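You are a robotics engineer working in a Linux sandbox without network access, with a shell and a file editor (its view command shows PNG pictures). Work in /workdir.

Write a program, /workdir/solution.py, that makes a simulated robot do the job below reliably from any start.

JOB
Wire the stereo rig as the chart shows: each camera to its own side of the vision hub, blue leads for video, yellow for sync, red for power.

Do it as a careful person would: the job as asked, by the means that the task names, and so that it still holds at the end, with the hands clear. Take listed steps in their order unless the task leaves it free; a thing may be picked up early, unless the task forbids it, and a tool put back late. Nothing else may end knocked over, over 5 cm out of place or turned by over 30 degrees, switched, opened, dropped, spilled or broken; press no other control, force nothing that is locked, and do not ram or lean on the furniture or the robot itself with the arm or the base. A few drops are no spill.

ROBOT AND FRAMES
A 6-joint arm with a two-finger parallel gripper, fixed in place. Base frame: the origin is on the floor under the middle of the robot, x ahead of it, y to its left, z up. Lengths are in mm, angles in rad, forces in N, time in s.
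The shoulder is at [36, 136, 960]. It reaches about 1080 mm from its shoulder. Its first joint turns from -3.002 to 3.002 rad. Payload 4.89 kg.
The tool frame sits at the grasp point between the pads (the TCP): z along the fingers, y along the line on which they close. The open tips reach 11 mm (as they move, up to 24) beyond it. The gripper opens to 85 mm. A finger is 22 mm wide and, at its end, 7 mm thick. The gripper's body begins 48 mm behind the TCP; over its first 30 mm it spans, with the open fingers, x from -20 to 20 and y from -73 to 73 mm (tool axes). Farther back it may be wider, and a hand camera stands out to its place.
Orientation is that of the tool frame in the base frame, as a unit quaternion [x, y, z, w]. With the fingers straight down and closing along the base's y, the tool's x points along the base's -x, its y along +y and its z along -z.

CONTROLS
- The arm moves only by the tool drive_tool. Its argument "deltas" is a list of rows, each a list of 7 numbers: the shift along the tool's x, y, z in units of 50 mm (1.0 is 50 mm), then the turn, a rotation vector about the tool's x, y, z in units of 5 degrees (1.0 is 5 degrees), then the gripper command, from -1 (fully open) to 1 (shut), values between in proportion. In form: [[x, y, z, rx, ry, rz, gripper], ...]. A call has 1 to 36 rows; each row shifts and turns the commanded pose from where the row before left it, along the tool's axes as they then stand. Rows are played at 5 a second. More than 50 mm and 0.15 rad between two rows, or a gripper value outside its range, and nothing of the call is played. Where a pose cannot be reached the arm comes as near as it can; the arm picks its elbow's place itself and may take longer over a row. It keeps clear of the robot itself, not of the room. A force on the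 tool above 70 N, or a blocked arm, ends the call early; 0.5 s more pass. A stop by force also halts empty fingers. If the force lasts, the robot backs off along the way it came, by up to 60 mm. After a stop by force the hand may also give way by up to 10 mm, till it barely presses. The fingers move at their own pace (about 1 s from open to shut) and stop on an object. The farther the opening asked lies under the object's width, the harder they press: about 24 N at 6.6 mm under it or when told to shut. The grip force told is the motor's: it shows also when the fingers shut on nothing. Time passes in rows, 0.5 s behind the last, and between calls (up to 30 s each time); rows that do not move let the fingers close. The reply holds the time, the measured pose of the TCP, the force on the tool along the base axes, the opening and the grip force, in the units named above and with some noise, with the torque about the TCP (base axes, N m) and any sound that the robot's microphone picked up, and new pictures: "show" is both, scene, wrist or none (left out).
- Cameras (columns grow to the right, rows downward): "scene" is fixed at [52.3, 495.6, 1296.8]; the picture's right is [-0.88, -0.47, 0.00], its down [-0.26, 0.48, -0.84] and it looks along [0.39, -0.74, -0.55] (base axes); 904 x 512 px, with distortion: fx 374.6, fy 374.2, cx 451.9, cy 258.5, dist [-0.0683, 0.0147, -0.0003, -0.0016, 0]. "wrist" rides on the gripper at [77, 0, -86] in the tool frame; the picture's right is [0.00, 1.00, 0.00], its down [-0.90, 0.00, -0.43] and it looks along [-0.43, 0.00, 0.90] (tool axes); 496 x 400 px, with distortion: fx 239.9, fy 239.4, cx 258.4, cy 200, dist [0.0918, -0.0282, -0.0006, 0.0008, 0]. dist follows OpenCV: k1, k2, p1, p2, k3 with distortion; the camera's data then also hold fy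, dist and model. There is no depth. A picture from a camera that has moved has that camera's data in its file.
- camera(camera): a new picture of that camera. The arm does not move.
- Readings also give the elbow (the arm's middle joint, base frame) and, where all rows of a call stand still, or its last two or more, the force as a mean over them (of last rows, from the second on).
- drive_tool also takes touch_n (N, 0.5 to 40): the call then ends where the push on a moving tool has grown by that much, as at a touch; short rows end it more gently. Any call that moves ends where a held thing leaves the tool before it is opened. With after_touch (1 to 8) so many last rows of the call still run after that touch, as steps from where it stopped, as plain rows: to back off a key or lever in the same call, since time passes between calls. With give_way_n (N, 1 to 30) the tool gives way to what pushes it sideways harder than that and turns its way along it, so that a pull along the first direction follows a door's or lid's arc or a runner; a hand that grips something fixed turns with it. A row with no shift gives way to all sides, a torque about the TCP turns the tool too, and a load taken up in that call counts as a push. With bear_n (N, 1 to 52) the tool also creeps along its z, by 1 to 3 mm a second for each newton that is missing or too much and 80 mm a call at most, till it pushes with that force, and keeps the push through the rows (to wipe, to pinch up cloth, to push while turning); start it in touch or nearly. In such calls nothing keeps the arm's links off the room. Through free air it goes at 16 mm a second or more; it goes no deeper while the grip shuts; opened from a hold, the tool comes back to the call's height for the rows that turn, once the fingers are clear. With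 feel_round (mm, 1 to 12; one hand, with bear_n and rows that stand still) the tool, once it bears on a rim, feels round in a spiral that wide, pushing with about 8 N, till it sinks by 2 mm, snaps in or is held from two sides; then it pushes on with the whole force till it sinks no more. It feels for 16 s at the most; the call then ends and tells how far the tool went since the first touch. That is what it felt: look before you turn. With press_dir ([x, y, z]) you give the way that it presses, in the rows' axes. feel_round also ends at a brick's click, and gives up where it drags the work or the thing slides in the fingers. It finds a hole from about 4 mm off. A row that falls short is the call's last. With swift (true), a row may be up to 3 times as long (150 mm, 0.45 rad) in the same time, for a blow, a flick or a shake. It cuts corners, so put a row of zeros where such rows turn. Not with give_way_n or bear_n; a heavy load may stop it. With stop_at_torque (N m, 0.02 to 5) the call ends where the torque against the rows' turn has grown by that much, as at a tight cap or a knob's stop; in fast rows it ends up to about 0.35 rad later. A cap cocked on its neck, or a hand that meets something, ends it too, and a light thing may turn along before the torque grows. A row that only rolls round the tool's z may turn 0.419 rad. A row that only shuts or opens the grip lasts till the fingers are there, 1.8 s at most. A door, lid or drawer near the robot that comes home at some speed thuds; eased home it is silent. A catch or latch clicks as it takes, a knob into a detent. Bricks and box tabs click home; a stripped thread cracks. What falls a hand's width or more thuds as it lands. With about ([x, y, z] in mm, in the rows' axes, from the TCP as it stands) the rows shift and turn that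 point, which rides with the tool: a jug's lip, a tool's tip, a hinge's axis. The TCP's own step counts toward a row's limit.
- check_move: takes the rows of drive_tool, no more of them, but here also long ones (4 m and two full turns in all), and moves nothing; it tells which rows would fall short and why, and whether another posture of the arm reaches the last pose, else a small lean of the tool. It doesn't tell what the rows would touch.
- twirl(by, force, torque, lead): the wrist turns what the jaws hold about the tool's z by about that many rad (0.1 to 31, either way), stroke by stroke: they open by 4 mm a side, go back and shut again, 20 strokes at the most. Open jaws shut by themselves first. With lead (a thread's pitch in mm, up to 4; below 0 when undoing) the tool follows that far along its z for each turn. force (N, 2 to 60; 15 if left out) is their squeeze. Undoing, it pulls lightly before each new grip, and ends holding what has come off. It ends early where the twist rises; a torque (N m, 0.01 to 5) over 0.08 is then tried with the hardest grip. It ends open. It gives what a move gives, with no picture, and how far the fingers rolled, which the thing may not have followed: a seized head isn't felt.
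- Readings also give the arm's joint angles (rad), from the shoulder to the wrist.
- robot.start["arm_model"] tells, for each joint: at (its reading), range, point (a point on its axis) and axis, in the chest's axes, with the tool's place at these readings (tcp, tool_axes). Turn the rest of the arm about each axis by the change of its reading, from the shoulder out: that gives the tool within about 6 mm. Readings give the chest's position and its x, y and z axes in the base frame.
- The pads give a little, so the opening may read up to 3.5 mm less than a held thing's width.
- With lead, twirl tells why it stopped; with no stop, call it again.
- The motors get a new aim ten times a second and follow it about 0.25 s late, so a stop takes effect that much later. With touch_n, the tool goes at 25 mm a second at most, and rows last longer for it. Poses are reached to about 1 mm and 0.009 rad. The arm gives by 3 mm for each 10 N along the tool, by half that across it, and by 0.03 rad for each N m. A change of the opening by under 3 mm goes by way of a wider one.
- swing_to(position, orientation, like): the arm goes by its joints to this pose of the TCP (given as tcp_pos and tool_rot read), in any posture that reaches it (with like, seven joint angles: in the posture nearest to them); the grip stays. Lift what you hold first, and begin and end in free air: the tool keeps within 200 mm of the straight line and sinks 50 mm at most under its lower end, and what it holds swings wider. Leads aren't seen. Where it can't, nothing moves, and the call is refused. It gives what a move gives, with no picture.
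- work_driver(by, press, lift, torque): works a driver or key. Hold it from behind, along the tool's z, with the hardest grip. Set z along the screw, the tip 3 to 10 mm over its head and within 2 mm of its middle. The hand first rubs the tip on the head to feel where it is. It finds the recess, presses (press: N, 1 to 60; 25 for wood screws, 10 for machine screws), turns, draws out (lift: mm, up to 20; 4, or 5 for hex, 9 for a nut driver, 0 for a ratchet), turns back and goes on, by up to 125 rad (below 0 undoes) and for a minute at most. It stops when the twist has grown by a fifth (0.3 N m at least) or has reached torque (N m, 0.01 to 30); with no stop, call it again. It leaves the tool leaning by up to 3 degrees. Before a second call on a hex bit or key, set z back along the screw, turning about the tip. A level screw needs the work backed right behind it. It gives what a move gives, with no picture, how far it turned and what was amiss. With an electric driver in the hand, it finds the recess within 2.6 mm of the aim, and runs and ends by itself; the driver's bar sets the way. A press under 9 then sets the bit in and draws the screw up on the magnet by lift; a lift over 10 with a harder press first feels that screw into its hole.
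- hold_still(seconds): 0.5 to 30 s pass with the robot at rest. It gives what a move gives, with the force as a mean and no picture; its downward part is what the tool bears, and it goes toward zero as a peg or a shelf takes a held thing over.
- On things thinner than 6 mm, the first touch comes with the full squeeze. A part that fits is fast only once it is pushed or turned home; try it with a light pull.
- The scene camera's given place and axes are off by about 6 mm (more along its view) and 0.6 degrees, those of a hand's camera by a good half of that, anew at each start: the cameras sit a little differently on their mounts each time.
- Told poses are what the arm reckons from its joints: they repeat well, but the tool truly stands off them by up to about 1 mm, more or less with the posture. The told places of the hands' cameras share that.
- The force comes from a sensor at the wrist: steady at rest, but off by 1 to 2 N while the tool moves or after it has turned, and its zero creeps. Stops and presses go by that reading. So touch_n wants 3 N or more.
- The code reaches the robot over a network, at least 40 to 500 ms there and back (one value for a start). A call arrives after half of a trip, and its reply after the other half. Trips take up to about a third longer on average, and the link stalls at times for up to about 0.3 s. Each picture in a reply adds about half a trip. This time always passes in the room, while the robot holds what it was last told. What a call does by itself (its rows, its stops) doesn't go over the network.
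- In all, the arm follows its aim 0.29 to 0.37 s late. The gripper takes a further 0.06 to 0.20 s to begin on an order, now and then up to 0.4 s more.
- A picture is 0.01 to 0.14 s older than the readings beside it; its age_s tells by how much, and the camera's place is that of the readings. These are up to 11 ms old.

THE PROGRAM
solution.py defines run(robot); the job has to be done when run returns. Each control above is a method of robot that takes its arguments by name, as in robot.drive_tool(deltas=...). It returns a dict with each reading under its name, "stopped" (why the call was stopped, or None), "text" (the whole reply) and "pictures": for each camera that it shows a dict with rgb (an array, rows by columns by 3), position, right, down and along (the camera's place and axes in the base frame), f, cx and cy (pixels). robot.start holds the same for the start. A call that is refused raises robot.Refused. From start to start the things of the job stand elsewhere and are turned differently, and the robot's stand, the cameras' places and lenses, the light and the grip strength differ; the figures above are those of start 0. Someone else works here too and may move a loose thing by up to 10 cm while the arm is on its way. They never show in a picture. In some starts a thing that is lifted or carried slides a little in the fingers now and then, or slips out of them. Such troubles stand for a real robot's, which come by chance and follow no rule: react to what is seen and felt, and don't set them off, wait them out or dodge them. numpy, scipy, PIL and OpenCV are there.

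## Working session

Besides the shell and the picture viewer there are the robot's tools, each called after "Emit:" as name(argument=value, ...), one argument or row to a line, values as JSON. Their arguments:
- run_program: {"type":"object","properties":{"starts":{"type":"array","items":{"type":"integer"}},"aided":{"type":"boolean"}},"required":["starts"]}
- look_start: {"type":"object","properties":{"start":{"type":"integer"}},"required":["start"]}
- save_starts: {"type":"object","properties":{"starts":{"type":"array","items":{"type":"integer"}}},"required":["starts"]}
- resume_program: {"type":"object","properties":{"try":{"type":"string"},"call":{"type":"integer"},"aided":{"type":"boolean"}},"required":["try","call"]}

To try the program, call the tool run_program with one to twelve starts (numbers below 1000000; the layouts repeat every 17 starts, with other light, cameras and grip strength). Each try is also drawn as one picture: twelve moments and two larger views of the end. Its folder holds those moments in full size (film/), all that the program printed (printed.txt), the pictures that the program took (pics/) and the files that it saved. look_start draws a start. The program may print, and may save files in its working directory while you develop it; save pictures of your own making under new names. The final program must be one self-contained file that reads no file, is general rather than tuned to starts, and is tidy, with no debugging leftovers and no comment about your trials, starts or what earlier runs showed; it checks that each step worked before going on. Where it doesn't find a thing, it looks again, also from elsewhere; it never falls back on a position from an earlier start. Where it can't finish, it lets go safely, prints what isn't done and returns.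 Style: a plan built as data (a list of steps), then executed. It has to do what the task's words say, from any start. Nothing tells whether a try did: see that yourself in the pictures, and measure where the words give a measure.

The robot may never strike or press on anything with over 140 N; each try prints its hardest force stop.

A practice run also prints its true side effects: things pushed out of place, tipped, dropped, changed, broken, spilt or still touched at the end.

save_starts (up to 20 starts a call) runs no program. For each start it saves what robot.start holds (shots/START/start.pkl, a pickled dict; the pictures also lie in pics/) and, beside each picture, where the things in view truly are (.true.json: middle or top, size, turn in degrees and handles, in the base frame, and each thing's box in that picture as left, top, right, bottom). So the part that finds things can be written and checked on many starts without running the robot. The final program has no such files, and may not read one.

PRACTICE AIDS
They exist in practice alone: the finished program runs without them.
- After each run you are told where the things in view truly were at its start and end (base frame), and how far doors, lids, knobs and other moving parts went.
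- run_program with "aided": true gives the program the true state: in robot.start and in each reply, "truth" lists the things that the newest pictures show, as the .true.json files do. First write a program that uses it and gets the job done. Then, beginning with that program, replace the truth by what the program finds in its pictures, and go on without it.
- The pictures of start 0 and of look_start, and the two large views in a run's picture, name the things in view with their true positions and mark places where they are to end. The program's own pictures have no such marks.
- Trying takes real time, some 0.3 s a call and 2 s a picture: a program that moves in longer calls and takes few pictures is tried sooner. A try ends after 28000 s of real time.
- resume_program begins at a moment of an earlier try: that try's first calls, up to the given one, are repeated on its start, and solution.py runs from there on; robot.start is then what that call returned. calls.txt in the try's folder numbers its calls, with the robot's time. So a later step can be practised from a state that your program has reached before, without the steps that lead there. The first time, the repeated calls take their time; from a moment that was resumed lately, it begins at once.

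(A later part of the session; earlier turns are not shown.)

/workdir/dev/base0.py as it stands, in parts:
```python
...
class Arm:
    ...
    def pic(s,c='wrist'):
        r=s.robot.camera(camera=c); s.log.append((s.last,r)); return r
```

```bash
cd /workdir; cat runs/004*/printed.txt | head -36
```

```text
23.4
yellow 0 0 [-10.7  -0.   -0.1] [-2.2, 0.5, -1.3] None None  0.129 17.1
yellow 1 0 [-10.2   0.4  -0.1] [-2.8, -1.5, 1.3] None None  0.13 22.5
yellow 2 0 [-12.9   1.3  -0.6] [0.0, -1.3, -0.2] None None stopped in row 5: the force on the tool  0.128 28.0
yellow 3 0 [-13.6   2.7  -0.8] [-0.5, -0.7, -0.4] None None stopped in row 5: the force on the tool  0.128 33.5
yellow -2 0 [-12.7  -0.9  -0.6] [-0.3, 0.1, -0.7] None None stopped in row 5: the force on the tool  0.128 39.1
yellow -3 0 [-13.7  -3.2   0.6] [-0.4, 0.4, -0.6] None None stopped in row 5: the force on the tool  0.13 44.3
yellow 0 -1 [-10.    0.2  -1.6] [-2.1, -0.9, 2.0] None None  0.13 50.0
yellow 0 -2 [-10.4  -0.3  -1.7] [-0.7, 1.5, 0.0] None None  0.132 55.3
yellow 0 -3 [-12.8  -0.2  -2.7] [-0.1, 0.5, 1.3] None None stopped in row 5: the force on the tool  0.13 60.7
yellow 0 1 [-12.5  -0.3  -0.4] [-0.1, 0.3, 0.7] None None stopped in row 5: the force on the tool  0.127 66.4
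yellow 0 2 [-13.6   0.1   3.3] [-1.5, -0.1, 0.1] None None stopped in row 5: the force on the tool  0.133 71.6
yellow 0 3 [-13.7   0.7   3. ] [-0.6, -0.2, -1.0] None None stopped in row 5: the force on the tool  0.131 76.8
[([747.0, 155.0, 784.0], -90.0, 92)]
push -12 [-12.5   0.4  -0.6] [-1.1, 0.3, -1.3] None None  0.131 81.3
push -10 [-10.   -0.1  -0.2] [-2.4, 1.2, -2.2] None None  0.126 82.6
push -8 [-8.8 -0.1  0.7] [-3.8, 0.2, -2.0] None None  0.13 83.7
push -6 [-6.1 -0.3  0.6] [-3.4, 0.1, -1.9] None None  0.133 85.0
push -4 [-4.7 -0.   0.3] [-7.8, -0.1, -0.4] None None  0.129 86.3
push -2 [-2.3  0.1 -0.8] [-7.9, -0.4, 0.3] None None  0.129 87.6
push 0 [-0.   0.1 -0.7] [-8.2, 0.6, -1.8] None snap  0.129 88.9
push 2 [ 0.5  0.  -0.4] [-12.1, 0.9, -0.8] None None  0.131 90.2
push 4 [2.6 0.1 1.5] [-15.5, -0.4, 0.3] None None  0.129 91.5
[([768.0, 155.0, 780.0], -90.0, 90)]
pull [2.6 0.1 1.5] [-15.5, -0.5, 0.4] None None  0.129 93.0
pull [2.6 0.1 1.6] [-11.3, -1.4, 0.0] None None  0.131 94.1
pull [2.5 0.1 1.6] [-8.5, -0.6, -0.4] None None  0.132 95.2
pull [2.5 0.1 1.7] [-3.3, -0.7, -1.4] None None  0.134 96.3
pull [2.5 0.1 1.8] [-0.5, 0.3, -1.6] None None  0.136 97.4
pull [2.5 0.  2. ] [2.2, 1.7, -2.0] None None  0.138 98.5
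pull [2.4 0.  2.1] [6.3, 0.9, -2.6] None None  0.14 99.7
pull [ 2.2 -0.2  2.7] [8.3, 1.5, -2.2] None None  0.141 100.7
[([768.0, 155.0, 780.0], -90.0, 89)]
24.1
blue 0 0 [-10.7   0.4  -0.8] [-0.1, -0.3, -2.5] None None stopped in row 5: the force on the tool  0.131 122.3
blue 1 0 [-9.3  0.2 -0.6] [-1.9, 0.5, -2.2] None None  0.128 127.7
```

Emit:
save_starts(
  starts=[17,18,19,20,21,22,23,24,25,26,27,28,29,30,31,32,33,39,40,56],
)

```text
shots/17: start.pkl, pics/000_scene.true.json, pics/000_wrist.true.json
shots/18: start.pkl, pics/000_scene.true.json, pics/000_wrist.true.json
shots/19: start.pkl, pics/000_scene.true.json, pics/000_wrist.true.json
shots/20: start.pkl, pics/000_scene.true.json, pics/000_wrist.true.json
shots/21: start.pkl, pics/000_scene.true.json, pics/000_wrist.true.json
shots/22: start.pkl, pics/000_scene.true.json, pics/000_wrist.true.json
shots/23: start.pkl, pics/000_scene.true.json, pics/000_wrist.true.json
shots/24: start.pkl, pics/000_scene.true.json, pics/000_wrist.true.json
shots/25: start.pkl, pics/000_scene.true.json, pics/000_wrist.true.json
shots/26: start.pkl, pics/000_scene.true.json, pics/000_wrist.true.json
shots/27: start.pkl, pics/000_scene.true.json, pics/000_wrist.true.json
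shots/28: start.pkl, pics/000_scene.true.json, pics/000_wrist.true.json
shots/29: start.pkl, pics/000_scene.true.json, pics/000_wrist.true.json
shots/30: start.pkl, pics/000_scene.true.json, pics/000_wrist.true.json
shots/31: start.pkl, pics/000_scene.true.json, pics/000_wrist.true.json
shots/32: start.pkl, pics/000_scene.true.json, pics/000_wrist.true.json
shots/33: start.pkl, pics/000_scene.true.json, pics/000_wrist.true.json
shots/39: start.pkl, pics/000_scene.true.json, pics/000_wrist.true.json
shots/40: start.pkl, pics/000_scene.true.json, pics/000_wrist.true.json
shots/56: start.pkl, pics/000_scene.true.json, pics/000_wrist.true.json
```

```bash
cd /workdir
mkdir -p src; cat > src/a_head.py <<'E'
"""Wire the stereo rig: six leads, twelve plugs, each pushed in till it clicks.

Lengths are in mm, angles in rad, places in the base frame unless said otherwise.
"""
from dataclasses import dataclass, field

import cv2
import numpy as np
from scipy import ndimage, sparse
from scipy.optimize import least_squares
from scipy.sparse.csgraph import dijkstra
from scipy.spatial.transform import Rotation

# ---------------------------------------------------------------- the parts

COLOURS = ("blue", "yellow", "red")
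SIDES = ("left", "right")
BENCH_HEIGHT = 740.0            # nominal; measured before anything is gripped
SOCKET_HEIGHT = 41.0            # above the bench
SQUARE = 14.0                   # half the side of a socket's coloured square
BODY, BOOT, RADIUS = 30.0, 8.0, 7.5
PIN = {"blue": 13.0, "yellow": 14.0, "red": 10.0}
WIDTH = {"blue": 16.0, "yellow": 15.0, "red": 15.0}
CABLE = 315.0                   # from boot to boot, along the cable

# Each box: half width, depth, height, and its sockets as (side, colour, offset to the left).
BOXES = {
    "hub": (116.0, 75.0, 76.0, [("left", "blue", 90), ("left", "yellow", 55), ("left", "red", 20),
                                ("right", "red", -20), ("right", "yellow", -55), ("right", "blue", -90)]),
    "left camera": (56.0, 60.0, 76.0, [("left", "red", 35), ("left", "yellow", 0), ("left", "blue", -35)]),
    "right camera": (56.0, 60.0, 76.0, [("right", "blue", 35), ("right", "yellow", 0), ("right", "red", -35)]),
}
CAMERA_OFFSET = {"left camera": 235.0, "right camera": -235.0}    # roughly, from the hub's middle
UP = np.array([0.0, 0.0, 1.0])


class Trouble(Exception):
    """A step did not work out."""


# ---------------------------------------------------------------- geometry

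def heading(yaw):
    return np.array([np.cos(yaw), np.sin(yaw), 0.0])


def bearing(vector):
    return float(np.arctan2(vector[1], vector[0]))


def wrap(angle):
    return (angle + np.pi) % (2 * np.pi) - np.pi


def turn(vector):
    return Rotation.from_rotvec(vector).as_matrix()


def frame(yaw, pitch=0.0, roll=0.0):
    """Axes whose x points along yaw, raised by pitch."""
    return Rotation.from_euler("ZYX", [yaw, -pitch, roll]).as_matrix()


def tool_axes(yaw, tilt=0.0, roll=0.0):
    """Fingers down and tilted towards yaw, with the hand camera behind them."""
    return frame(yaw, 0.0, roll) @ frame(0.0, tilt) @ np.diag([-1.0, 1.0, -1.0])


def length(vector):
    return np.linalg.norm(vector, axis=-1)


E
cat > dev/col.py <<'E'
import pickle,json,glob,numpy as np,cv2
exec(open('src/a_head.py').read())
for s in sorted(int(x.split('/')[1]) for x in glob.glob('shots/*')):
    d=pickle.load(open(f'shots/{s}/start.pkl','rb'));p=d['pictures']['wrist']
    R=np.array([p['right'],p['down'],p['along']]);K=np.array([[p['f'],0,p['cx']],[0,p['fy'],p['cy']],[0,0,1]])
    out={}
    def px(X):
        q=R@(np.array(X)-p['position']);uv=cv2.projectPoints(q[None],np.zeros(3),np.zeros(3),K,p['dist'])[0].ravel().round().astype(int)
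        if 3<uv[0]<492 and 3<uv[1]<240 or (180<uv[0]<335 and 3<uv[1]<370): return p['rgb'][uv[1]-1:uv[1]+2,uv[0]-1:uv[0]+2].reshape(-1,3)
    for t in json.load(open(f'shots/{s}/pics/000_wrist.true.json'))['things']:
        if 'plug' in t['name']:
            c=px(t['centre']);b=px(np.array(t['centre'])+[-22,-10,-7])
            if c is not None: out.setdefault(t['name'][0],[]).append(c)
            if b is not None: out.setdefault('t',[]).append(b)
    print(s,{k:np.median(np.vstack(v),0).astype(int).tolist() for k,v in sorted(out.items())},p['cx'],p['dist'][0])
E
python3 dev/col.py
```

```text
0 {'b': [70, 109, 186], 'r': [214, 98, 91], 't': [196, 179, 152], 'y': [255, 213, 77]} 258.4 0.0918
1 {'b': [87, 123, 192], 'r': [238, 106, 95], 't': [214, 191, 152], 'y': [255, 229, 96]} 258.4 0.0918
2 {'b': [61, 86, 132], 'r': [153, 59, 49], 't': [153, 140, 109], 'y': [190, 156, 48]} 258.4 0.0918
3 {'b': [72, 86, 128], 'r': [190, 78, 73], 't': [205, 188, 161], 'y': [194, 160, 75]} 258.4 0.0918
4 {'b': [58, 89, 145], 'r': [167, 80, 74], 't': [149, 141, 118], 'y': [190, 161, 64]} 258.4 0.0918
5 {'b': [64, 99, 160], 'r': [172, 74, 63], 't': [156, 147, 122], 'y': [220, 185, 67]} 258.4 0.0918
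6 {'b': [74, 118, 204], 't': [194, 186, 162], 'y': [255, 226, 91]} 258.4 0.0918
7 {'b': [74, 108, 175], 'r': [176, 73, 69], 't': [162, 154, 133], 'y': [208, 178, 68]} 258.4 0.0918
8 {'b': [58, 85, 140], 'r': [133, 58, 55], 't': [133, 122, 103], 'y': [153, 127, 51]} 258.4 0.0918
9 {'b': [63, 92, 142], 't': [147, 137, 109], 'y': [199, 162, 54]} 258.4 0.0918
10 {'b': [50, 66, 100], 'r': [154, 65, 56], 't': [148, 132, 106], 'y': [191, 156, 56]} 258.4 0.0918
11 {'b': [83, 115, 173], 't': [196, 175, 140], 'y': [237, 191, 69]} 258.4 0.0918
12 {'b': [59, 86, 140], 'r': [131, 58, 53], 't': [137, 131, 112], 'y': [186, 159, 61]} 258.4 0.0918
13 {'b': [64, 93, 152], 'r': [172, 78, 72], 't': [164, 150, 125], 'y': [210, 174, 64]} 258.4 0.0918
14 {'b': [69, 105, 173], 'r': [190, 83, 78], 't': [167, 160, 137], 'y': [223, 192, 72]} 258.4 0.0918
15 {'b': [66, 98, 165], 'r': [198, 83, 77], 't': [188, 174, 150], 'y': [238, 201, 82]} 258.4 0.0918
16 {'b': [55, 73, 112], 'r': [141, 129, 106], 't': [192, 177, 146], 'y': [161, 136, 67]} 258.4 0.0918
17 {'b': [44, 67, 111], 'r': [127, 56, 50], 't': [124, 117, 98], 'y': [140, 118, 43]} 258.4 0.0918
18 {'b': [49, 65, 103], 'r': [137, 58, 49], 't': [171, 153, 125], 'y': [136, 111, 50]} 258.4 0.0918
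19 {'b': [61, 84, 135], 'r': [152, 61, 55], 't': [159, 149, 126], 'y': [204, 171, 68]} 258.4 0.0918
20 {'b': [53, 71, 111], 'r': [139, 63, 53], 't': [182, 164, 135], 'y': [199, 164, 68]} 258.4 0.0918
21 {'b': [52, 78, 134], 't': [127, 117, 99], 'y': [167, 138, 60]} 258.4 0.0918
22 {'b': [84, 124, 192], 't': [188, 174, 139], 'y': [238, 198, 77]} 258.4 0.0918
23 {'b': [59, 89, 150], 'r': [158, 70, 65], 't': [156, 151, 135], 'y': [163, 142, 67]} 258.4 0.0918
24 {'b': [69, 101, 169], 'r': [185, 88, 84], 't': [168, 161, 138], 'y': [222, 191, 81]} 258.4 0.0918
25 {'b': [62, 88, 145], 'r': [165, 86, 74], 't': [203, 192, 170], 'y': [197, 167, 70]} 258.4 0.0918
26 {'b': [50, 70, 110], 'r': [117, 48, 42], 't': [113, 102, 83], 'y': [150, 123, 47]} 258.4 0.0918
27 {'b': [62, 81, 115], 'r': [140, 72, 56], 't': [149, 137, 106], 'y': [158, 130, 53]} 258.4 0.0918
28 {'b': [40, 60, 107], 'r': [125, 60, 59], 't': [101, 96, 87], 'y': [139, 117, 43]} 258.4 0.0918
29 {'b': [67, 90, 154], 'r': [132, 66, 60], 't': [165, 164, 147], 'y': [207, 186, 69]} 258.4 0.0918
30 {'b': [54, 78, 135], 'r': [154, 63, 62], 't': [139, 130, 115], 'y': [184, 155, 64]} 258.4 0.0918
31 {'b': [66, 100, 167], 'r': [191, 86, 79], 't': [171, 159, 134], 'y': [227, 191, 74]} 258.4 0.0918
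32 {'b': [47, 66, 109], 'r': [123, 44, 39], 't': [173, 157, 134], 'y': [205, 167, 56]} 258.4 0.0918
33 {'b': [64, 94, 156], 'r': [191, 85, 75], 't': [170, 155, 128], 'y': [231, 190, 78]} 258.4 0.0918
39 {'b': [86, 126, 195], 'r': [222, 158, 141], 't': [195, 187, 161], 'y': [243, 209, 76]} 258.4 0.0918
40 {'b': [54, 79, 129], 'r': [147, 60, 54], 't': [142, 131, 108], 'y': [182, 150, 49]} 258.4 0.0918
56 {'b': [64, 94, 159], 'r': [166, 63, 56], 't': [157, 146, 124], 'y': [196, 164, 60]} 258.4 0.0918
```

```bash
cd /workdir; cat > src/b_shapes.py <<'E'
def prism(outline, half_width):
    """Corners of a (y, z) outline drawn out along x."""
    return np.array([(x, y, z) for y, z in outline for x in (-half_width, half_width)], float)


def finger_tip(gap):
    """How far the finger tips reach beyond the TCP at this opening."""
    return np.sqrt(57.5 ** 2 - (gap / 2 - 5.7) ** 2) - 33.4


def gripper_parts(gap):
    """The gripper as convex parts in the tool frame."""
    h, tip = gap / 2, finger_tip(gap)
    knuckle = (60 + 0.1 * gap, -63 - 0.28 * gap)
    finger = [
        prism([(h, tip), (h + 7.5, tip), (h + 8.5, tip - 38), (h, tip - 38)], 11.0),
        prism([(h + 8, tip - 16), (h + 15, tip - 26), (h + 16, tip - 50), (h + 1, tip - 50)], 11.0),
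        prism([(h + 8, tip - 38), (h + 30, tip - 45), (h + 30, tip - 57), (h + 8, tip - 51)], 12.0),
        prism([(h + 30, tip - 46), (knuckle[0] + 4, knuckle[1] + 3), (knuckle[0] - 8, knuckle[1] - 7),
               (h + 20, tip - 55)], 12.0),
        prism([(h + 2, tip - 39), (h + 14, tip - 40), (20, -80), (7, -78)], 19.5),
    ]
    return finger + [part * [1, -1, 1] for part in finger]


def hand_points(gap):
    """Points all over the outside of the hand, its camera and the wrist, in the tool frame."""
    parts = gripper_parts(gap) + [
        prism([(-45, -72), (45, -72), (45, -200), (-45, -200)], 42.0),
        prism([(-22, -76), (22, -76), (22, -122), (-22, -122)], 24.0) + [85, 0, 0],
    ]
    points = []
    for corners in parts:
        first, second = np.triu_indices(len(corners), 1)
        points += [corners] + [corners[first] * (1 - t) + corners[second] * t for t in (0.2, 0.4, 0.6, 0.8)]
    return np.vstack(points)


def plug_parts(colour):
    """Body and boot as convex parts. The origin is the middle of the body's front, x is along the pin."""
    angles = np.linspace(0, 2 * np.pi, 16, endpoint=False)

    def ring(x, radius):
        return np.c_[np.full(16, x), radius * np.cos(angles), radius * np.sin(angles)]

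    if colour == "blue":
        half = np.array([BODY, WIDTH[colour], 2 * RADIUS]) / 2
        signs = prism([(-1, -1), (-1, 1), (1, -1), (1, 1)], 1)
        body = np.vstack([signs * (half - 0.8 * (1 - axis)) for axis in np.eye(3)]) - [BODY / 2, 0, 0]
    else:
        body = np.vstack([ring(0, RADIUS - 0.8), ring(-0.8, RADIUS), ring(0.8 - BODY, RADIUS),
                          ring(-BODY, RADIUS - 0.8)])
    return [body, np.vstack([ring(2 - BODY, 4.4), ring(-BODY - BOOT - 2, 2.5)])]


PLUG_PARTS = {colour: plug_parts(colour) for colour in COLOURS}


@dataclass(eq=False)
class Box:
    """The hub or a camera. Its origin is the middle of its row of sockets; x points into it."""
    name: str
    origin: np.ndarray
    yaw: float

    @property
    def axes(self):
        return frame(self.yaw)

    @property
    def layout(self):
        return BOXES[self.name][3]

    def at(self, offset):
        return self.origin + offset * heading(self.yaw + np.pi / 2)

    def bounds(self):
        half, depth, height, _ = BOXES[self.name]
        return np.array([0, -half, -SOCKET_HEIGHT]), np.array([depth, half, height - SOCKET_HEIGHT])

    def corners(self):
        low, high = self.bounds()
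        signs = prism([(-1, -1), (-1, 1), (1, -1), (1, 1)], 1)
        return self.origin + ((low + high) / 2 + signs * (high - low) / 2) @ self.axes.T

    def distance(self, points):
        """Distance to the housing and to the screwed-down tabs at its ends."""
        local = (points - self.origin) @ self.axes
        low, high = self.bounds()
        tabs = low + [5, -22, 0], np.array([high[0] - 5, high[1] + 22, low[2] + 5])
        return np.minimum(*(length(local - np.clip(local, *pair)) for pair in ((low, high), tabs)))


@dataclass(eq=False)
class Socket:
    box: Box
    side: str
    colour: str
    offset: float
    filled: bool = False

    @property
    def mouth(self):
        return self.box.at(self.offset)

    def seated_plug(self):
        return Plug(self.colour, self.mouth, self.box.axes, self)

    def __str__(self):
        owner = f"hub's {self.side}" if self.box.name == "hub" else f"{self.box.name}'s"
        return f"the {owner} {self.colour} socket"


@dataclass(eq=False)
class Plug:
    colour: str
    front: np.ndarray
    axes: np.ndarray
    socket: Socket = None

    @property
    def yaw(self):
        return bearing(self.axes[:, 0])

    def behind(self, distance):
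        return self.front - distance * self.axes[:, 0]

    @property
    def middle(self):
        return self.behind(BODY / 2)

    @property
    def tail(self):
        return self.behind(BODY + BOOT)

    def parts(self):
        return [self.front + part @ self.axes.T for part in PLUG_PARTS[self.colour]]

    def moved(self, change):
        """Shifted and turned about its middle, in its own axes."""
        axes = self.axes @ turn(change[3:])
        return Plug(self.colour, self.middle + self.axes @ change[:3] + axes[:, 0] * BODY / 2, axes, self.socket)

    def seen_from(self, origin, axes):
        return Plug(self.colour, (self.front - origin) @ axes, axes.T @ self.axes)

    def carried_by(self, origin, axes):
        return Plug(self.colour, origin + axes @ self.front, axes @ self.axes)


E
cat > src/c_view.py <<'E'
# ---------------------------------------------------------------- pictures

class View:
    """A picture with its camera, and how much each pixel looks blue, yellow or red."""

    def __init__(self, picture, mount=np.zeros(6), tint=np.ones(3)):
        self.told = (np.array(picture["position"], float),
                     np.array([picture["right"], picture["down"], picture["along"]], float).T)
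        self.remount(mount)
        self.focal = np.array([picture["f"], picture.get("fy", picture["f"])])
        self.centre = np.array([picture["cx"], picture["cy"]])
        self.dist = np.array(picture.get("dist", np.zeros(5)), float)
        self.rgb = (np.asarray(picture["rgb"]) * tint).astype(np.float32)
        self.size = np.array(self.rgb.shape[1::-1])
        self.hidden = np.zeros(self.rgb.shape[:2], np.float32)
        red, green, blue = self.rgb.transpose(2, 0, 1)
        self.chroma = {"blue": blue - red, "yellow": green - blue, "red": red - green}
        brightness = self.rgb.max(axis=2) + 15
        halfway = {"blue": 0.19, "yellow": 0.30, "red": 0.31}
        self.soft = {colour: np.clip(0.5 + (self.chroma[colour] / brightness - halfway[colour]) / 0.22, 0, 1)
                     for colour in COLOURS}

    def remount(self, mount):
        """Correct the told camera pose by a shift and a turn in the camera's own axes."""
        self.position = self.told[0] + self.told[1] @ mount[:3]
        self.axes = self.told[1] @ turn(mount[3:])

    def project(self, points):
        local = (points - self.position) @ self.axes
        depth = np.maximum(local[..., 2], 1e-3)
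        x, y = local[..., 0] / depth, local[..., 1] / depth
        shrink = 1 / np.maximum(1, np.hypot(x, y) / 1.8)     # the lens model folds back far outside the picture
        x, y = x * shrink, y * shrink
        r2 = x * x + y * y
        k1, k2, p1, p2, k3 = self.dist
        radial = 1 + r2 * (k1 + r2 * (k2 + r2 * k3))
        return np.stack([x * radial + 2 * p1 * x * y + p2 * (r2 + 2 * x * x),
                         y * radial + p1 * (r2 + 2 * y * y) + 2 * p2 * x * y], -1) * self.focal + self.centre

    def on_level(self, pixels, height):
        """Where the rays of these pixels meet a level plane."""
        plain = (np.reshape(pixels, (-1, 1, 2)) - self.centre) / self.focal
        plain = cv2.undistortPoints(plain, np.eye(3), self.dist).reshape(-1, 2)
        rays = np.c_[plain, np.ones(len(plain))] @ self.axes.T
        return self.position + rays * (height - self.position[2]) / np.minimum(rays[:, 2:], -1e-3)

    def sampler(self, points):
        """A function that reads an image at a 2-D array of points."""
        pixels = self.project(points).astype(np.float32)
        return lambda image, outside=0.0: cv2.remap(image, pixels, None, cv2.INTER_LINEAR, borderValue=outside)

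    def outline(self, parts, margin):
        """Mask of convex parts, grown by so many pixels."""
        mask = np.zeros(self.hidden.shape, np.uint8)
        for part in parts:
            hull = cv2.convexHull(np.round(self.project(part)).astype(np.int32))
            cv2.fillConvexPoly(mask, hull, 1)
            if margin:
                cv2.polylines(mask, [hull], True, 1, 2 * margin)
        return mask.astype(np.float32)

    def hide(self, parts, margin):
        self.hidden = np.maximum(self.hidden, self.outline(parts, margin))


def match_box(view, name, height, near, reach, yaws):
    """The box's pose that best explains a row of coloured squares, and a score up to 1."""
    layout = BOXES[name][3]
    offsets = np.array([offset for _, _, offset in layout], float)
    yellow = cv2.morphologyEx((view.soft["yellow"] > 0.5).astype(np.uint8), cv2.MORPH_OPEN, np.ones((3, 3)))
    blobs = cv2.connectedComponentsWithStats(yellow)[3][1:]
    anchors = view.on_level(blobs, height) if len(blobs) else np.zeros((0, 3))
    poses = [(anchor - offset * heading(yaw + np.pi / 2), yaw)
             for anchor in anchors[length(anchors[:, :2] - near[:2]) < reach]
             for _, colour, offset in layout if colour == "yellow" for yaw in yaws(anchor)]
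    if not poses:
        return None, 0.0
    origins = np.array([origin for origin, _ in poses])[:, None]
    lefts = np.array([heading(yaw + np.pi / 2) for _, yaw in poses])[:, None]

    def mean_at(image, offset, spots):
        spots = np.array(spots, float)
        return view.sampler(origins + lefts * (offset + spots[:, :1]) + UP * spots[:, 1:])(image).mean(axis=1)

    inside = [(y, z) for y in (-10, 0, 10) for z in (-10, 0, 10) if y or z]
    outside = [(y, z) for y in (-8, 8) for z in (-22, 22)]
    scores = np.array([mean_at(view.soft[colour], offset, inside) - mean_at(view.soft[colour], offset, outside)
                       for (_, colour, _), offset in zip(layout, offsets)])
    scores = 0.7 * scores.mean(axis=0) + 0.3 * scores.min(axis=0)
    best = int(np.argmax(scores))
    return Box(name, *poses[best]), float(scores[best])


def match_hub(view, height):
    """The hub, anywhere within reach and roughly facing the robot."""
    return match_box(view, "hub", height, np.zeros(3), 1120.0,
                     lambda anchor: bearing(anchor) + np.radians(np.arange(-45, 46, 1.5)))


def square_pixel(view, socket):
    """The pixel at the middle of a socket's coloured square, or None if that isn't seen whole."""
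    sight = socket.mouth - view.position
    if sight @ heading(socket.box.yaw) < 0.45 * length(sight):
        return None
    step = 0.5
    across, up = np.meshgrid(*[np.arange(-28, 28.1, step)] * 2)
    points = socket.mouth + across[..., None] * socket.box.axes[:, 1] + up[..., None] * UP
    read = view.sampler(points)
    labels, _ = ndimage.label(ndimage.binary_opening(read(view.soft[socket.colour]) > 0.4, iterations=3))
    central = labels[(np.abs(across) < SQUARE) & (np.abs(up) < SQUARE) & (labels > 0)]
    if not len(central):
        return None
    blob = labels == np.bincount(central).argmax()
    whole = ndimage.binary_fill_holes(blob)
    around = ndimage.binary_dilation(whole, iterations=5)
    chroma = read(view.chroma[socket.colour])
    weight = np.clip((chroma / np.median(chroma[blob]) - 0.25) / 0.5, 0, 1) * around
    weight[ndimage.binary_erosion(whole, iterations=6)] = 1
    rim = (np.abs(across) > 27) | (np.abs(up) > 27)
    area = weight.sum() * step ** 2 / (2 * SQUARE) ** 2
    if not 0.85 < area < 1.15 or (whole & rim).any() or read(view.hidden, 1.0)[around].max() > 0.5:
        return None
    return view.project(np.tensordot(weight, points, 2) / weight.sum())


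def adjust_rig(boxes, sightings):
    """Fit the boxes' poses and the hand camera's mounting to the squares seen. Gives (mounting, error)."""
    first = np.r_[np.zeros(6), boxes[0].origin[2], np.ravel([(*box.origin[:2], box.yaw) for box in boxes])]
    spread = np.r_[[3.0] * 3, [0.006] * 3, 20.0, [30.0, 30.0, 0.2] * len(boxes)]

    def misfit(values):
        for box, (x, y, yaw) in zip(boxes, values[7:].reshape(-1, 3)):
            box.origin, box.yaw = np.array([x, y, values[6]]), yaw
        errors = []
        for view, sockets, pixels in sightings:
            view.remount(values[:6])
            errors.append((view.project(np.array([socket.mouth for socket in sockets])) - pixels).ravel())
        return np.concatenate([0.4 * (values - first) / spread] + errors)

    values = least_squares(misfit, first, x_scale=spread, loss="soft_l1", f_scale=0.7).x
    return values[:6], float(np.median(np.abs(misfit(values)[len(first):])))


E
cat > dev/t1.py <<'E'
import pickle,json,glob,time
for f in 'a_head b_shapes c_view'.split(): exec(open(f'src/{f}.py').read())
for s in sorted(int(x.split('/')[1]) for x in glob.glob('shots/*')):
    d=pickle.load(open(f'shots/{s}/start.pkl','rb'));v=View(d['pictures']['scene']);t=time.time()
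    hub,sc=match_hub(v,781)
    o=f'{s} {sc:.2f} {hub.origin[:2].round()} {np.degrees(hub.yaw):.0f}'
    for n,off in CAMERA_OFFSET.items():
        b,sc=match_box(v,n,781,hub.at(off),100,lambda a:hub.yaw+np.radians(np.arange(-30,31,2)))
        if b: o+=f' | {sc:.2f} {((b.origin-hub.origin)@hub.axes)[:2].round()} {np.degrees(b.yaw-hub.yaw):.0f}'
    h2,sc=match_hub(View(d['pictures']['wrist']),781)
    print(o, f' w {sc:.2f}',h2 and h2.origin[:2].round())
log=pickle.load(open('runs/002_start0/log.pkl','rb'))
ims=[]
for k in (11,12,13):
    r,c=log[k];v=View(c['pictures']['wrist'],np.array([.8,1.36,0,-.0026,.0051,0]))
    R=Rotation.from_quat(r['tool_rot']).as_matrix()
    m=v.outline([r['tcp_pos']+p@R.T for p in gripper_parts(r['finger_gap'])],0)
    im=(255*(v.rgb/255)**.55).astype(np.uint8)[:,:,::-1].copy()
    cv2.drawContours(im,cv2.findContours(m.astype(np.uint8),1,1)[0],-1,(0,255,0),1);ims.append(im[200:])
cv2.imwrite('dev/o.png',cv2.resize(np.vstack(ims),None,fx=1.6,fy=1.6))
E
python3 dev/t1.py
```

```text
0 0.91 [754. 112.] 1 | 0.98 [  6. 229.] 0 | 0.88 [  -3. -232.] 2  w 0.97 [776.  97.]
1 0.86 [819.  45.] -2 | 0.75 [ -8. 231.] 0 | 0.94 [   5. -232.] 0  w 0.35 [825. 340.]
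2 0.89 [719. -49.] 1 | 0.90 [  1. 235.] 0 | 0.92 [   1. -233.] -2  w 0.65 [732. -56.]
3 0.89 [863. 107.] 0 | 0.99 [ -0. 232.] 0 | 0.86 [   0. -231.] 0  w 0.43 [884. 106.]
4 0.85 [780.  -7.] 1 | 0.94 [  3. 236.] 0 | 0.69 [  -2. -236.] 0  w 0.54 [776.  -5.]
5 0.79 [482. 633.] 46 | 0.71 [  4. 241.] 0 | 0.92 [  -3. -237.] -2  w 0.23 [265. 820.]
6 0.88 [587. 574.] 45 | 0.92 [ -1. 234.] 0 | 0.78 [   1. -233.] 0  w 0.54 [588. 582.]
7 0.90 [864.  -8.] -1 | 0.90 [ -7. 230.] 0 | 0.95 [   4. -233.] 0  w 0.35 [878. 288.]
8 0.89 [738. -74.] 1 | 0.97 [ -2. 244.] 2 | 0.84 [   1. -243.] 0  w 0.58 [736. -46.]
9 0.96 [829. 108.] -1 | 0.99 [ -0. 233.] -2 | 0.94 [  -1. -229.] 2  w 0.35 [ 830. -194.]
10 0.78 [855.   7.] -0 | 0.83 [  1. 239.] 0 | 0.89 [  -1. -239.] 0  w 0.55 [833.  -6.]
11 0.97 [692.  90.] -0 | 1.00 [ -1. 238.] -2 | 0.92 [   3. -242.] 0  w 0.45 [672.  92.]
12 0.76 [722.  19.] 1 | 0.93 [  2. 232.] 0 | 0.39 [  -5. -227.] 0  w 0.94 [732.  -2.]
13 0.91 [767. -49.] -1 | 0.87 [ -6. 231.] -2 | 0.99 [   8. -231.] 0  w 0.56 [778. -51.]
14 0.74 [740. -63.] -0 | 0.89 [  1. 240.] 0 | 0.61 [   0. -239.] 0  w 0.42 [728. -53.]
15 0.89 [867. 100.] -0 | 0.85 [ -1. 235.] -2 | 0.94 [   1. -236.] -2  w 0.60 [876. 103.]
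16 0.81 [883. 149.] -1 | 0.98 [ -2. 239.] 0  w 0.94 [893. 144.]
17 0.90 [778. 100.] 0 | 0.95 [  2. 233.] 0 | 0.78 [  -2. -231.] 0  w 0.47 [785. 104.]
18 0.77 [832.  55.] 0 | 0.95 [  1. 232.] 0 | 0.54 [  -1. -229.] 2  w 0.34 [840. 340.]
19 0.67 [730. -51.] 0 | 0.29 [  4. 245.] -2 | 0.93 [   1. -234.] 0  w 0.84 [735. -56.]
20 0.50 [907.  82.] -0 | 0.98 [ -5. 239.] 2 | 0.37 [   5. -242.] -2  w 0.42 [884.  98.]
21 0.74 [779.   7.] 0 | 0.86 [  2. 234.] 0 | 0.59 [  -4. -231.] 0  w 0.74 [774.  -5.]
22 0.92 [485. 619.] 45 | 0.80 [ -3. 234.] 0 | 0.93 [   1. -236.] 0  w 0.35 [686. 414.]
23 0.77 [581. 578.] 44 | 0.80 [ -3. 233.] -2 | 0.86 [   2. -235.] 0  w 0.91 [599. 575.]
24 0.90 [882.   6.] -1 | 0.83 [ -1. 236.] -2 | 0.97 [   1. -234.] 0  w 0.57 [878.   3.]
25 0.92 [731. -44.] 1 | 0.86 [  1. 235.] -2 | 0.98 [  -3. -238.] -2  w 0.34 [ 732. -342.]
26 0.83 [840.  99.] 0 | 0.96 [  2. 234.] 0 | 0.79 [  -2. -234.] 0  w 0.56 [830. 103.]
27 0.90 [822.  -5.] -1 | 0.94 [ -3. 234.] 0 | 0.97 [   3. -232.] 0  w 0.35 [ 838. -294.]
28 0.91 [686. 105.] 1 | 0.97 [  3. 236.] -2 | 0.75 [  -4. -235.] 0  w 0.48 [676. 102.]
29 0.85 [727.  15.] 1 | 0.86 [  2. 236.] -2 | 0.94 [  -2. -237.] 0  w 0.67 [736.  -1.]
30 0.54 [776. -42.] 0 | 0.81 [  -2. -239.] -2  w 0.41 [781. -56.]
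31 0.84 [726. -40.] 2 | 0.98 [  5. 229.] 0 | 0.70 [  -2. -233.] 0  w 0.80 [728. -49.]
32 0.82 [881. 118.] 1 | 0.79 [  5. 242.] 0 | 0.91 [  -2. -238.] -2  w 0.35 [887. 386.]
33 0.90 [896. 134.] -0 | 0.22 [-10. 248.] -16 | 0.94 [   6. -246.] 0  w 0.22 [862. 443.]
39 0.87 [467. 619.] 46 | 0.45 [ -5. 227.] -2 | 0.95 [   0. -234.] -2  w 0.27 [474. 623.]
40 0.86 [584. 603.] 45 | 0.83 [  2. 239.] 0 | 0.94 [  -3. -240.] -2  w 0.81 [585. 590.]
56 0.89 [468. 619.] 44 | 0.83 [ -2. 238.] 0 | 0.95 [   0. -236.] -4  w 0.98 [476. 628.]
```

View /workdir/dev/o.png

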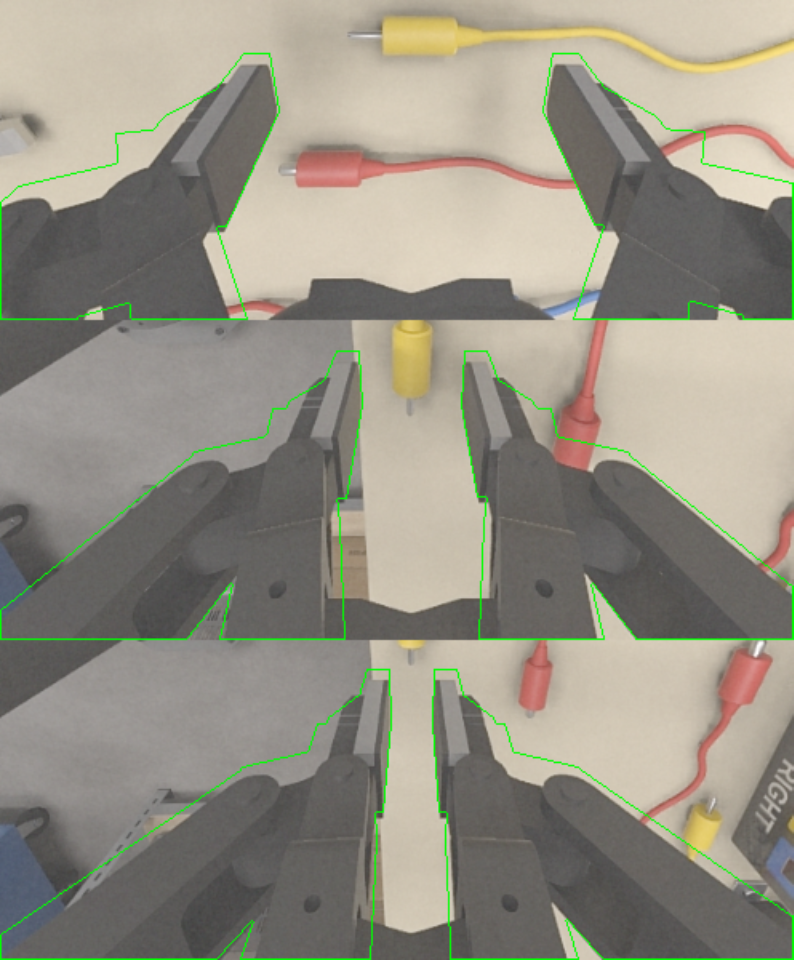

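```bash
cd /workdir; cat > src/e_arm.py <<'E'
# ---------------------------------------------------------------- the arm

class Arm:
    """Moves the tool along poses in the base frame and takes the hand camera's pictures."""
    OPEN = 85.0

    def __init__(self, robot):
        self.robot = robot
        self.reading = robot.start
        self.aim = self.pose                     # the pose last commanded
        self.gap = self.OPEN                     # the opening last commanded
        self.heard = ""
        self.mount, self.tint = np.zeros(6), np.ones(3)
        eye = View(robot.start["pictures"]["wrist"])
        self.eye = (eye.position - self.aim[0]) @ self.aim[1], self.aim[1].T @ eye.axes
        model = robot.start["arm_model"]
        points, axes = np.array(model["point"]), np.array(model["axis"])
        self.pivot = np.array(robot.start["chest position"]) + points[0]
        self.span = length(points[3] - points[1] - axes[1] * ((points[3] - points[1]) @ axes[1]))
        self.span += length(points[4] - points[3])
        self.sideways = (points[5] - points[0]) @ axes[1]
        self.wrist = abs((points[6] - points[5]) @ axes[5])
        self.hand = (np.array(model["tcp"]) - points[5]) @ axes[6]

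    @property
    def pose(self):
        return (np.array(self.reading["tcp_pos"], float),
                Rotation.from_quat(self.reading["tool_rot"]).as_matrix())

    @property
    def force(self):
        return np.array(self.reading["contact_force"], float)

    def reaches(self, position, axes, spare=12.0):
        """Whether the arm reaches this pose, elbow up and with the last joint inside its range."""
        centre = position - self.hand * axes[:, 2] - self.pivot
        radius = length(centre[:2])
        if radius < 290:
            return False
        hinge = heading(bearing(centre) - np.arcsin(self.sideways / radius) + np.pi / 2)
        link = np.cross(axes[:, 2], hinge)
        link /= length(link)
        stretch = length(centre - self.wrist * link - self.sideways * hinge)
        return stretch < self.span - spare and -axes[:, 0] @ link > np.cos(2.85)

    def drive(self, rows, **options):
        """Play rows of (shift in mm, turn in rad) in the tool's axes. Gives why it stopped, or None."""
        grip = float(np.clip(1 - 2 * self.gap / self.OPEN, -1, 1))
        deltas = [[*map(float, row[:3] / 50), *map(float, np.degrees(row[3:]) / 5), grip] for row in rows]
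        self.reading = self.robot.drive_tool(deltas=deltas, **options)
        self.heard += f" {self.reading.get('heard', '')}"
        position, axes = self.aim
        for row in rows:
            position, axes = position + axes @ row[:3], axes @ turn(row[3:])
        stopped = self.reading["stopped"]
        self.aim = self.pose if stopped or "bear_n" in options else (position, axes)
        return stopped

    def move(self, *poses, speed=220.0, rest=0, **options):
        """Go through the poses on straight lines, then stand for so many rows. Gives why it stopped."""
        rows = []
        position, axes = self.aim
        for goal, goal_axes in poses:
            twist = Rotation.from_matrix(axes.T @ goal_axes).as_rotvec()
            count = int(max(length(goal - position) / (speed / 5), length(twist) / 0.145)) + 1
            rows += [np.r_[(goal - position) @ axes @ turn(twist * i / count), twist] / count for i in range(count)]
            position, axes = goal, goal_axes
        rows += [np.zeros(6)] * rest
        while len(rows) > 36:
            stopped = self.drive(rows[:30], **{key: value for key, value in options.items() if key != "show"})
            if stopped:
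                return stopped
            rows = rows[30:]
        return self.drive(rows, **options)

    def travel(self, *poses, **options):
        """A move through free air, which has to arrive."""
        stopped = self.move(*poses, **options)
        (position, axes), (aimed, aimed_axes) = self.pose, self.aim
        twist = Rotation.from_matrix(aimed_axes.T @ axes).as_rotvec()
        if stopped or length(position - aimed) > 6 or length(twist) > 0.06:
            self.aim = position, axes
            raise Trouble(f"the arm did not arrive ({stopped})")
        trust = 0.3 if length(position - aimed) < 1.5 and length(twist) < 0.015 else 0.9
        self.aim = aimed + trust * (position - aimed), aimed_axes @ turn(trust * twist)

    def shift(self, vector, **options):
        return self.move((self.aim[0] + vector, self.aim[1]), **options)

    def grip(self, gap):
        """Set the opening and give the one that was reached."""
        self.gap = gap
        self.drive([np.zeros(6)])
        return self.reading["finger_gap"]

    def route(self, position, axes, height):
        """Poses that lead to a pose by way of at least this height, turning the way the wrist can."""
        start, start_axes = self.aim
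        lifted = np.r_[start[:2], max(start[2], height)]
        above = np.r_[position[:2], max(position[2], height)]
        poses = [(lifted, start_axes)] if lifted[2] > start[2] + 1 else []
        ahead = bearing((lifted + above) / 2 - self.pivot) - 0.17
        first, last = (wrap(bearing(a[:, 1]) - np.pi / 2 - ahead) for a in (start_axes, axes))
        if abs(last - first) > 2.0:
            poses.append(((lifted + above) / 2, tool_axes(ahead + (first + last) / 2, 0.2)))
        if above[2] > position[2] + 1:
            poses.append((above, axes))
        return poses + [(position, axes)]

    def look(self, *poses, rest=1, **options):
        """Travel through the poses and take a picture with the hand camera."""
        self.travel(*poses, rest=rest, show="wrist", **options)
        view = View(self.reading["pictures"]["wrist"], self.mount, self.tint)
        position, axes = self.pose
        view.hide([position + part @ axes.T for part in gripper_parts(self.reading["finger_gap"])], 1)
        view.hidden[int(0.91 * view.size[1]):] = 1
        return view

    def aimed_at(self, target, axes, distance, below=0.0):
        """The pose that shows the target at this distance, this angle below the picture's middle."""
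        sight = self.eye[1] @ [0, np.sin(below), np.cos(below)]
        return target - axes @ (self.eye[0] + distance * sight), axes


E
cat > dev/x1.py <<'E'
import pickle
def run(robot):
    arm=Arm(robot); d=np.radians; log={}
    hub,sc=match_hub(View(robot.start['pictures']['scene']),781)
    def keep(k): log.setdefault(k,[]).append(arm.reading)
    view=arm.look(*arm.route(*arm.aimed_at(hub.origin,tool_axes(hub.yaw,d(30)),330),850)); keep('cal')
    hub,sc=match_hub(view,781); boxes=[hub]
    for n,off in CAMERA_OFFSET.items():
        b,s2=match_box(view,n,781,hub.at(off),100,lambda a:hub.yaw+np.radians(np.arange(-30,31,2))); boxes.append(b); print(round(sc,2),round(s2,2))
    sockets=[Socket(b,*l) for b in boxes for l in b.layout]; sightings=[]
    def add(view):
        f=[(s,square_pixel(view,s)) for s in sockets]; f=[x for x in f if x[1] is not None]
        if f: sightings.append((view,[x[0] for x in f],np.array([x[1] for x in f])))
        arm.mount,err=adjust_rig(boxes,sightings); return len(f),err
    ns=[add(view)[0]]
    for b,yaw,tilt,below,D in ((1,0,15,22,175),(1,-40,25,8,220),(0,-40,15,15,230),(0,0,0,24,190),(0,0,55,0,175),(0,40,15,15,230),(2,40,25,8,220),(2,0,15,22,175)):
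        view=arm.look(arm.aimed_at(boxes[b].origin,tool_axes(boxes[b].yaw+d(yaw),d(tilt)),D,d(below)),rest=2); keep('cal'); n,err=add(view); ns.append(n)
    print(ns,round(err,2),arm.mount.round(4),[(b.origin.round(1).tolist(),round(np.degrees(b.yaw),2)) for b in boxes])
    base=hub.origin-41*UP
    for v,h in ((300,290),(220,340),(0,290),(-220,340),(-300,290)):
        ax=tool_axes(hub.yaw); cam=base+hub.axes@[-220,v,h]; p=cam-ax@arm.eye[0]
        if arm.reaches(p,ax): arm.look(*arm.route(p,ax,850)); keep('sur')
        else: print('unreach',v)
    pickle.dump((log,arm.mount,[(b.name,b.origin,b.yaw) for b in boxes]),open('log.pkl','wb'))
    arm.gap=15; ax=tool_axes(hub.yaw); p=base+hub.axes@[-265,0,24]
    T=[np.array(t['centre']) for r in log['sur'] for t in (r['truth']['things'] if isinstance(r['truth'],dict) else r['truth'])]
    p=base+hub.axes@[-10,-148,24]; ax=tool_axes(hub.yaw-d(90))
    if arm.reaches(p+100*UP,ax):
        arm.travel(*arm.route(p+5*UP,ax,860)); arm.shift(-9*UP,speed=6,touch_n=3.5); print('touch',arm.pose[0],arm.force)
E
cat > dev/t2.py <<'E'
import pickle
for f in 'a_head b_shapes c_view e_arm'.split(): exec(open(f'src/{f}.py').read())
class R: start=pickle.load(open('shots/0/start.pkl','rb'))
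arm=Arm(R); print(arm.span,arm.sideways,arm.wrist,arm.hand,arm.eye); d=np.radians
boxes=[Box(n,np.array([895,145+o,781.]),0) for n,o in zip(BOXES,(0,235,-235))]
prev=None
for b,yaw,tilt,below,D in ((0,0,30,0,330),(1,0,15,22,175),(1,-40,25,8,220),(0,-40,15,15,230),(0,0,0,24,190),(0,0,55,0,175),(0,40,15,15,230),(2,40,25,8,220),(2,0,15,22,175)):
    p,ax=arm.aimed_at(boxes[b].origin,tool_axes(d(yaw),d(tilt)),D,d(below)); P=p+hand_points(85)@ax.T
    print(p.round(),arm.reaches(p,ax),min(bx.distance(P).min() for bx in boxes).round(),(P[:,2].min()-740).round())
E
python3 dev/t2.py; cat src/{a_head,b_shapes,c_view,e_arm}.py dev/x1.py > solution.py
```

```text
816.9965496602794 134.03198 99.97917000000002 242.0937 (array([ 77.4,  -0.5, -86.8]), array([[ 7.000e-04, -9.033e-01, -4.290e-01],
       [ 1.000e+00,  8.000e-04,  1.000e-04],
       [ 3.000e-04, -4.290e-01,  9.033e-01]]))
[734. 145. 932.] True 184.0 177.0
[837. 380. 798.] True 44.0 45.0
[834. 432. 850.] True 42.0 96.0
[825. 205. 848.] True 37.0 95.0
[828. 145. 818.] True 56.0 67.0
[838. 145. 824.] True 43.0 38.0
[824.  86. 848.] True 37.0 95.0
[ 833. -141.  850.] True 42.0 96.0
[837. -90. 798.] True 44.0 45.0
```

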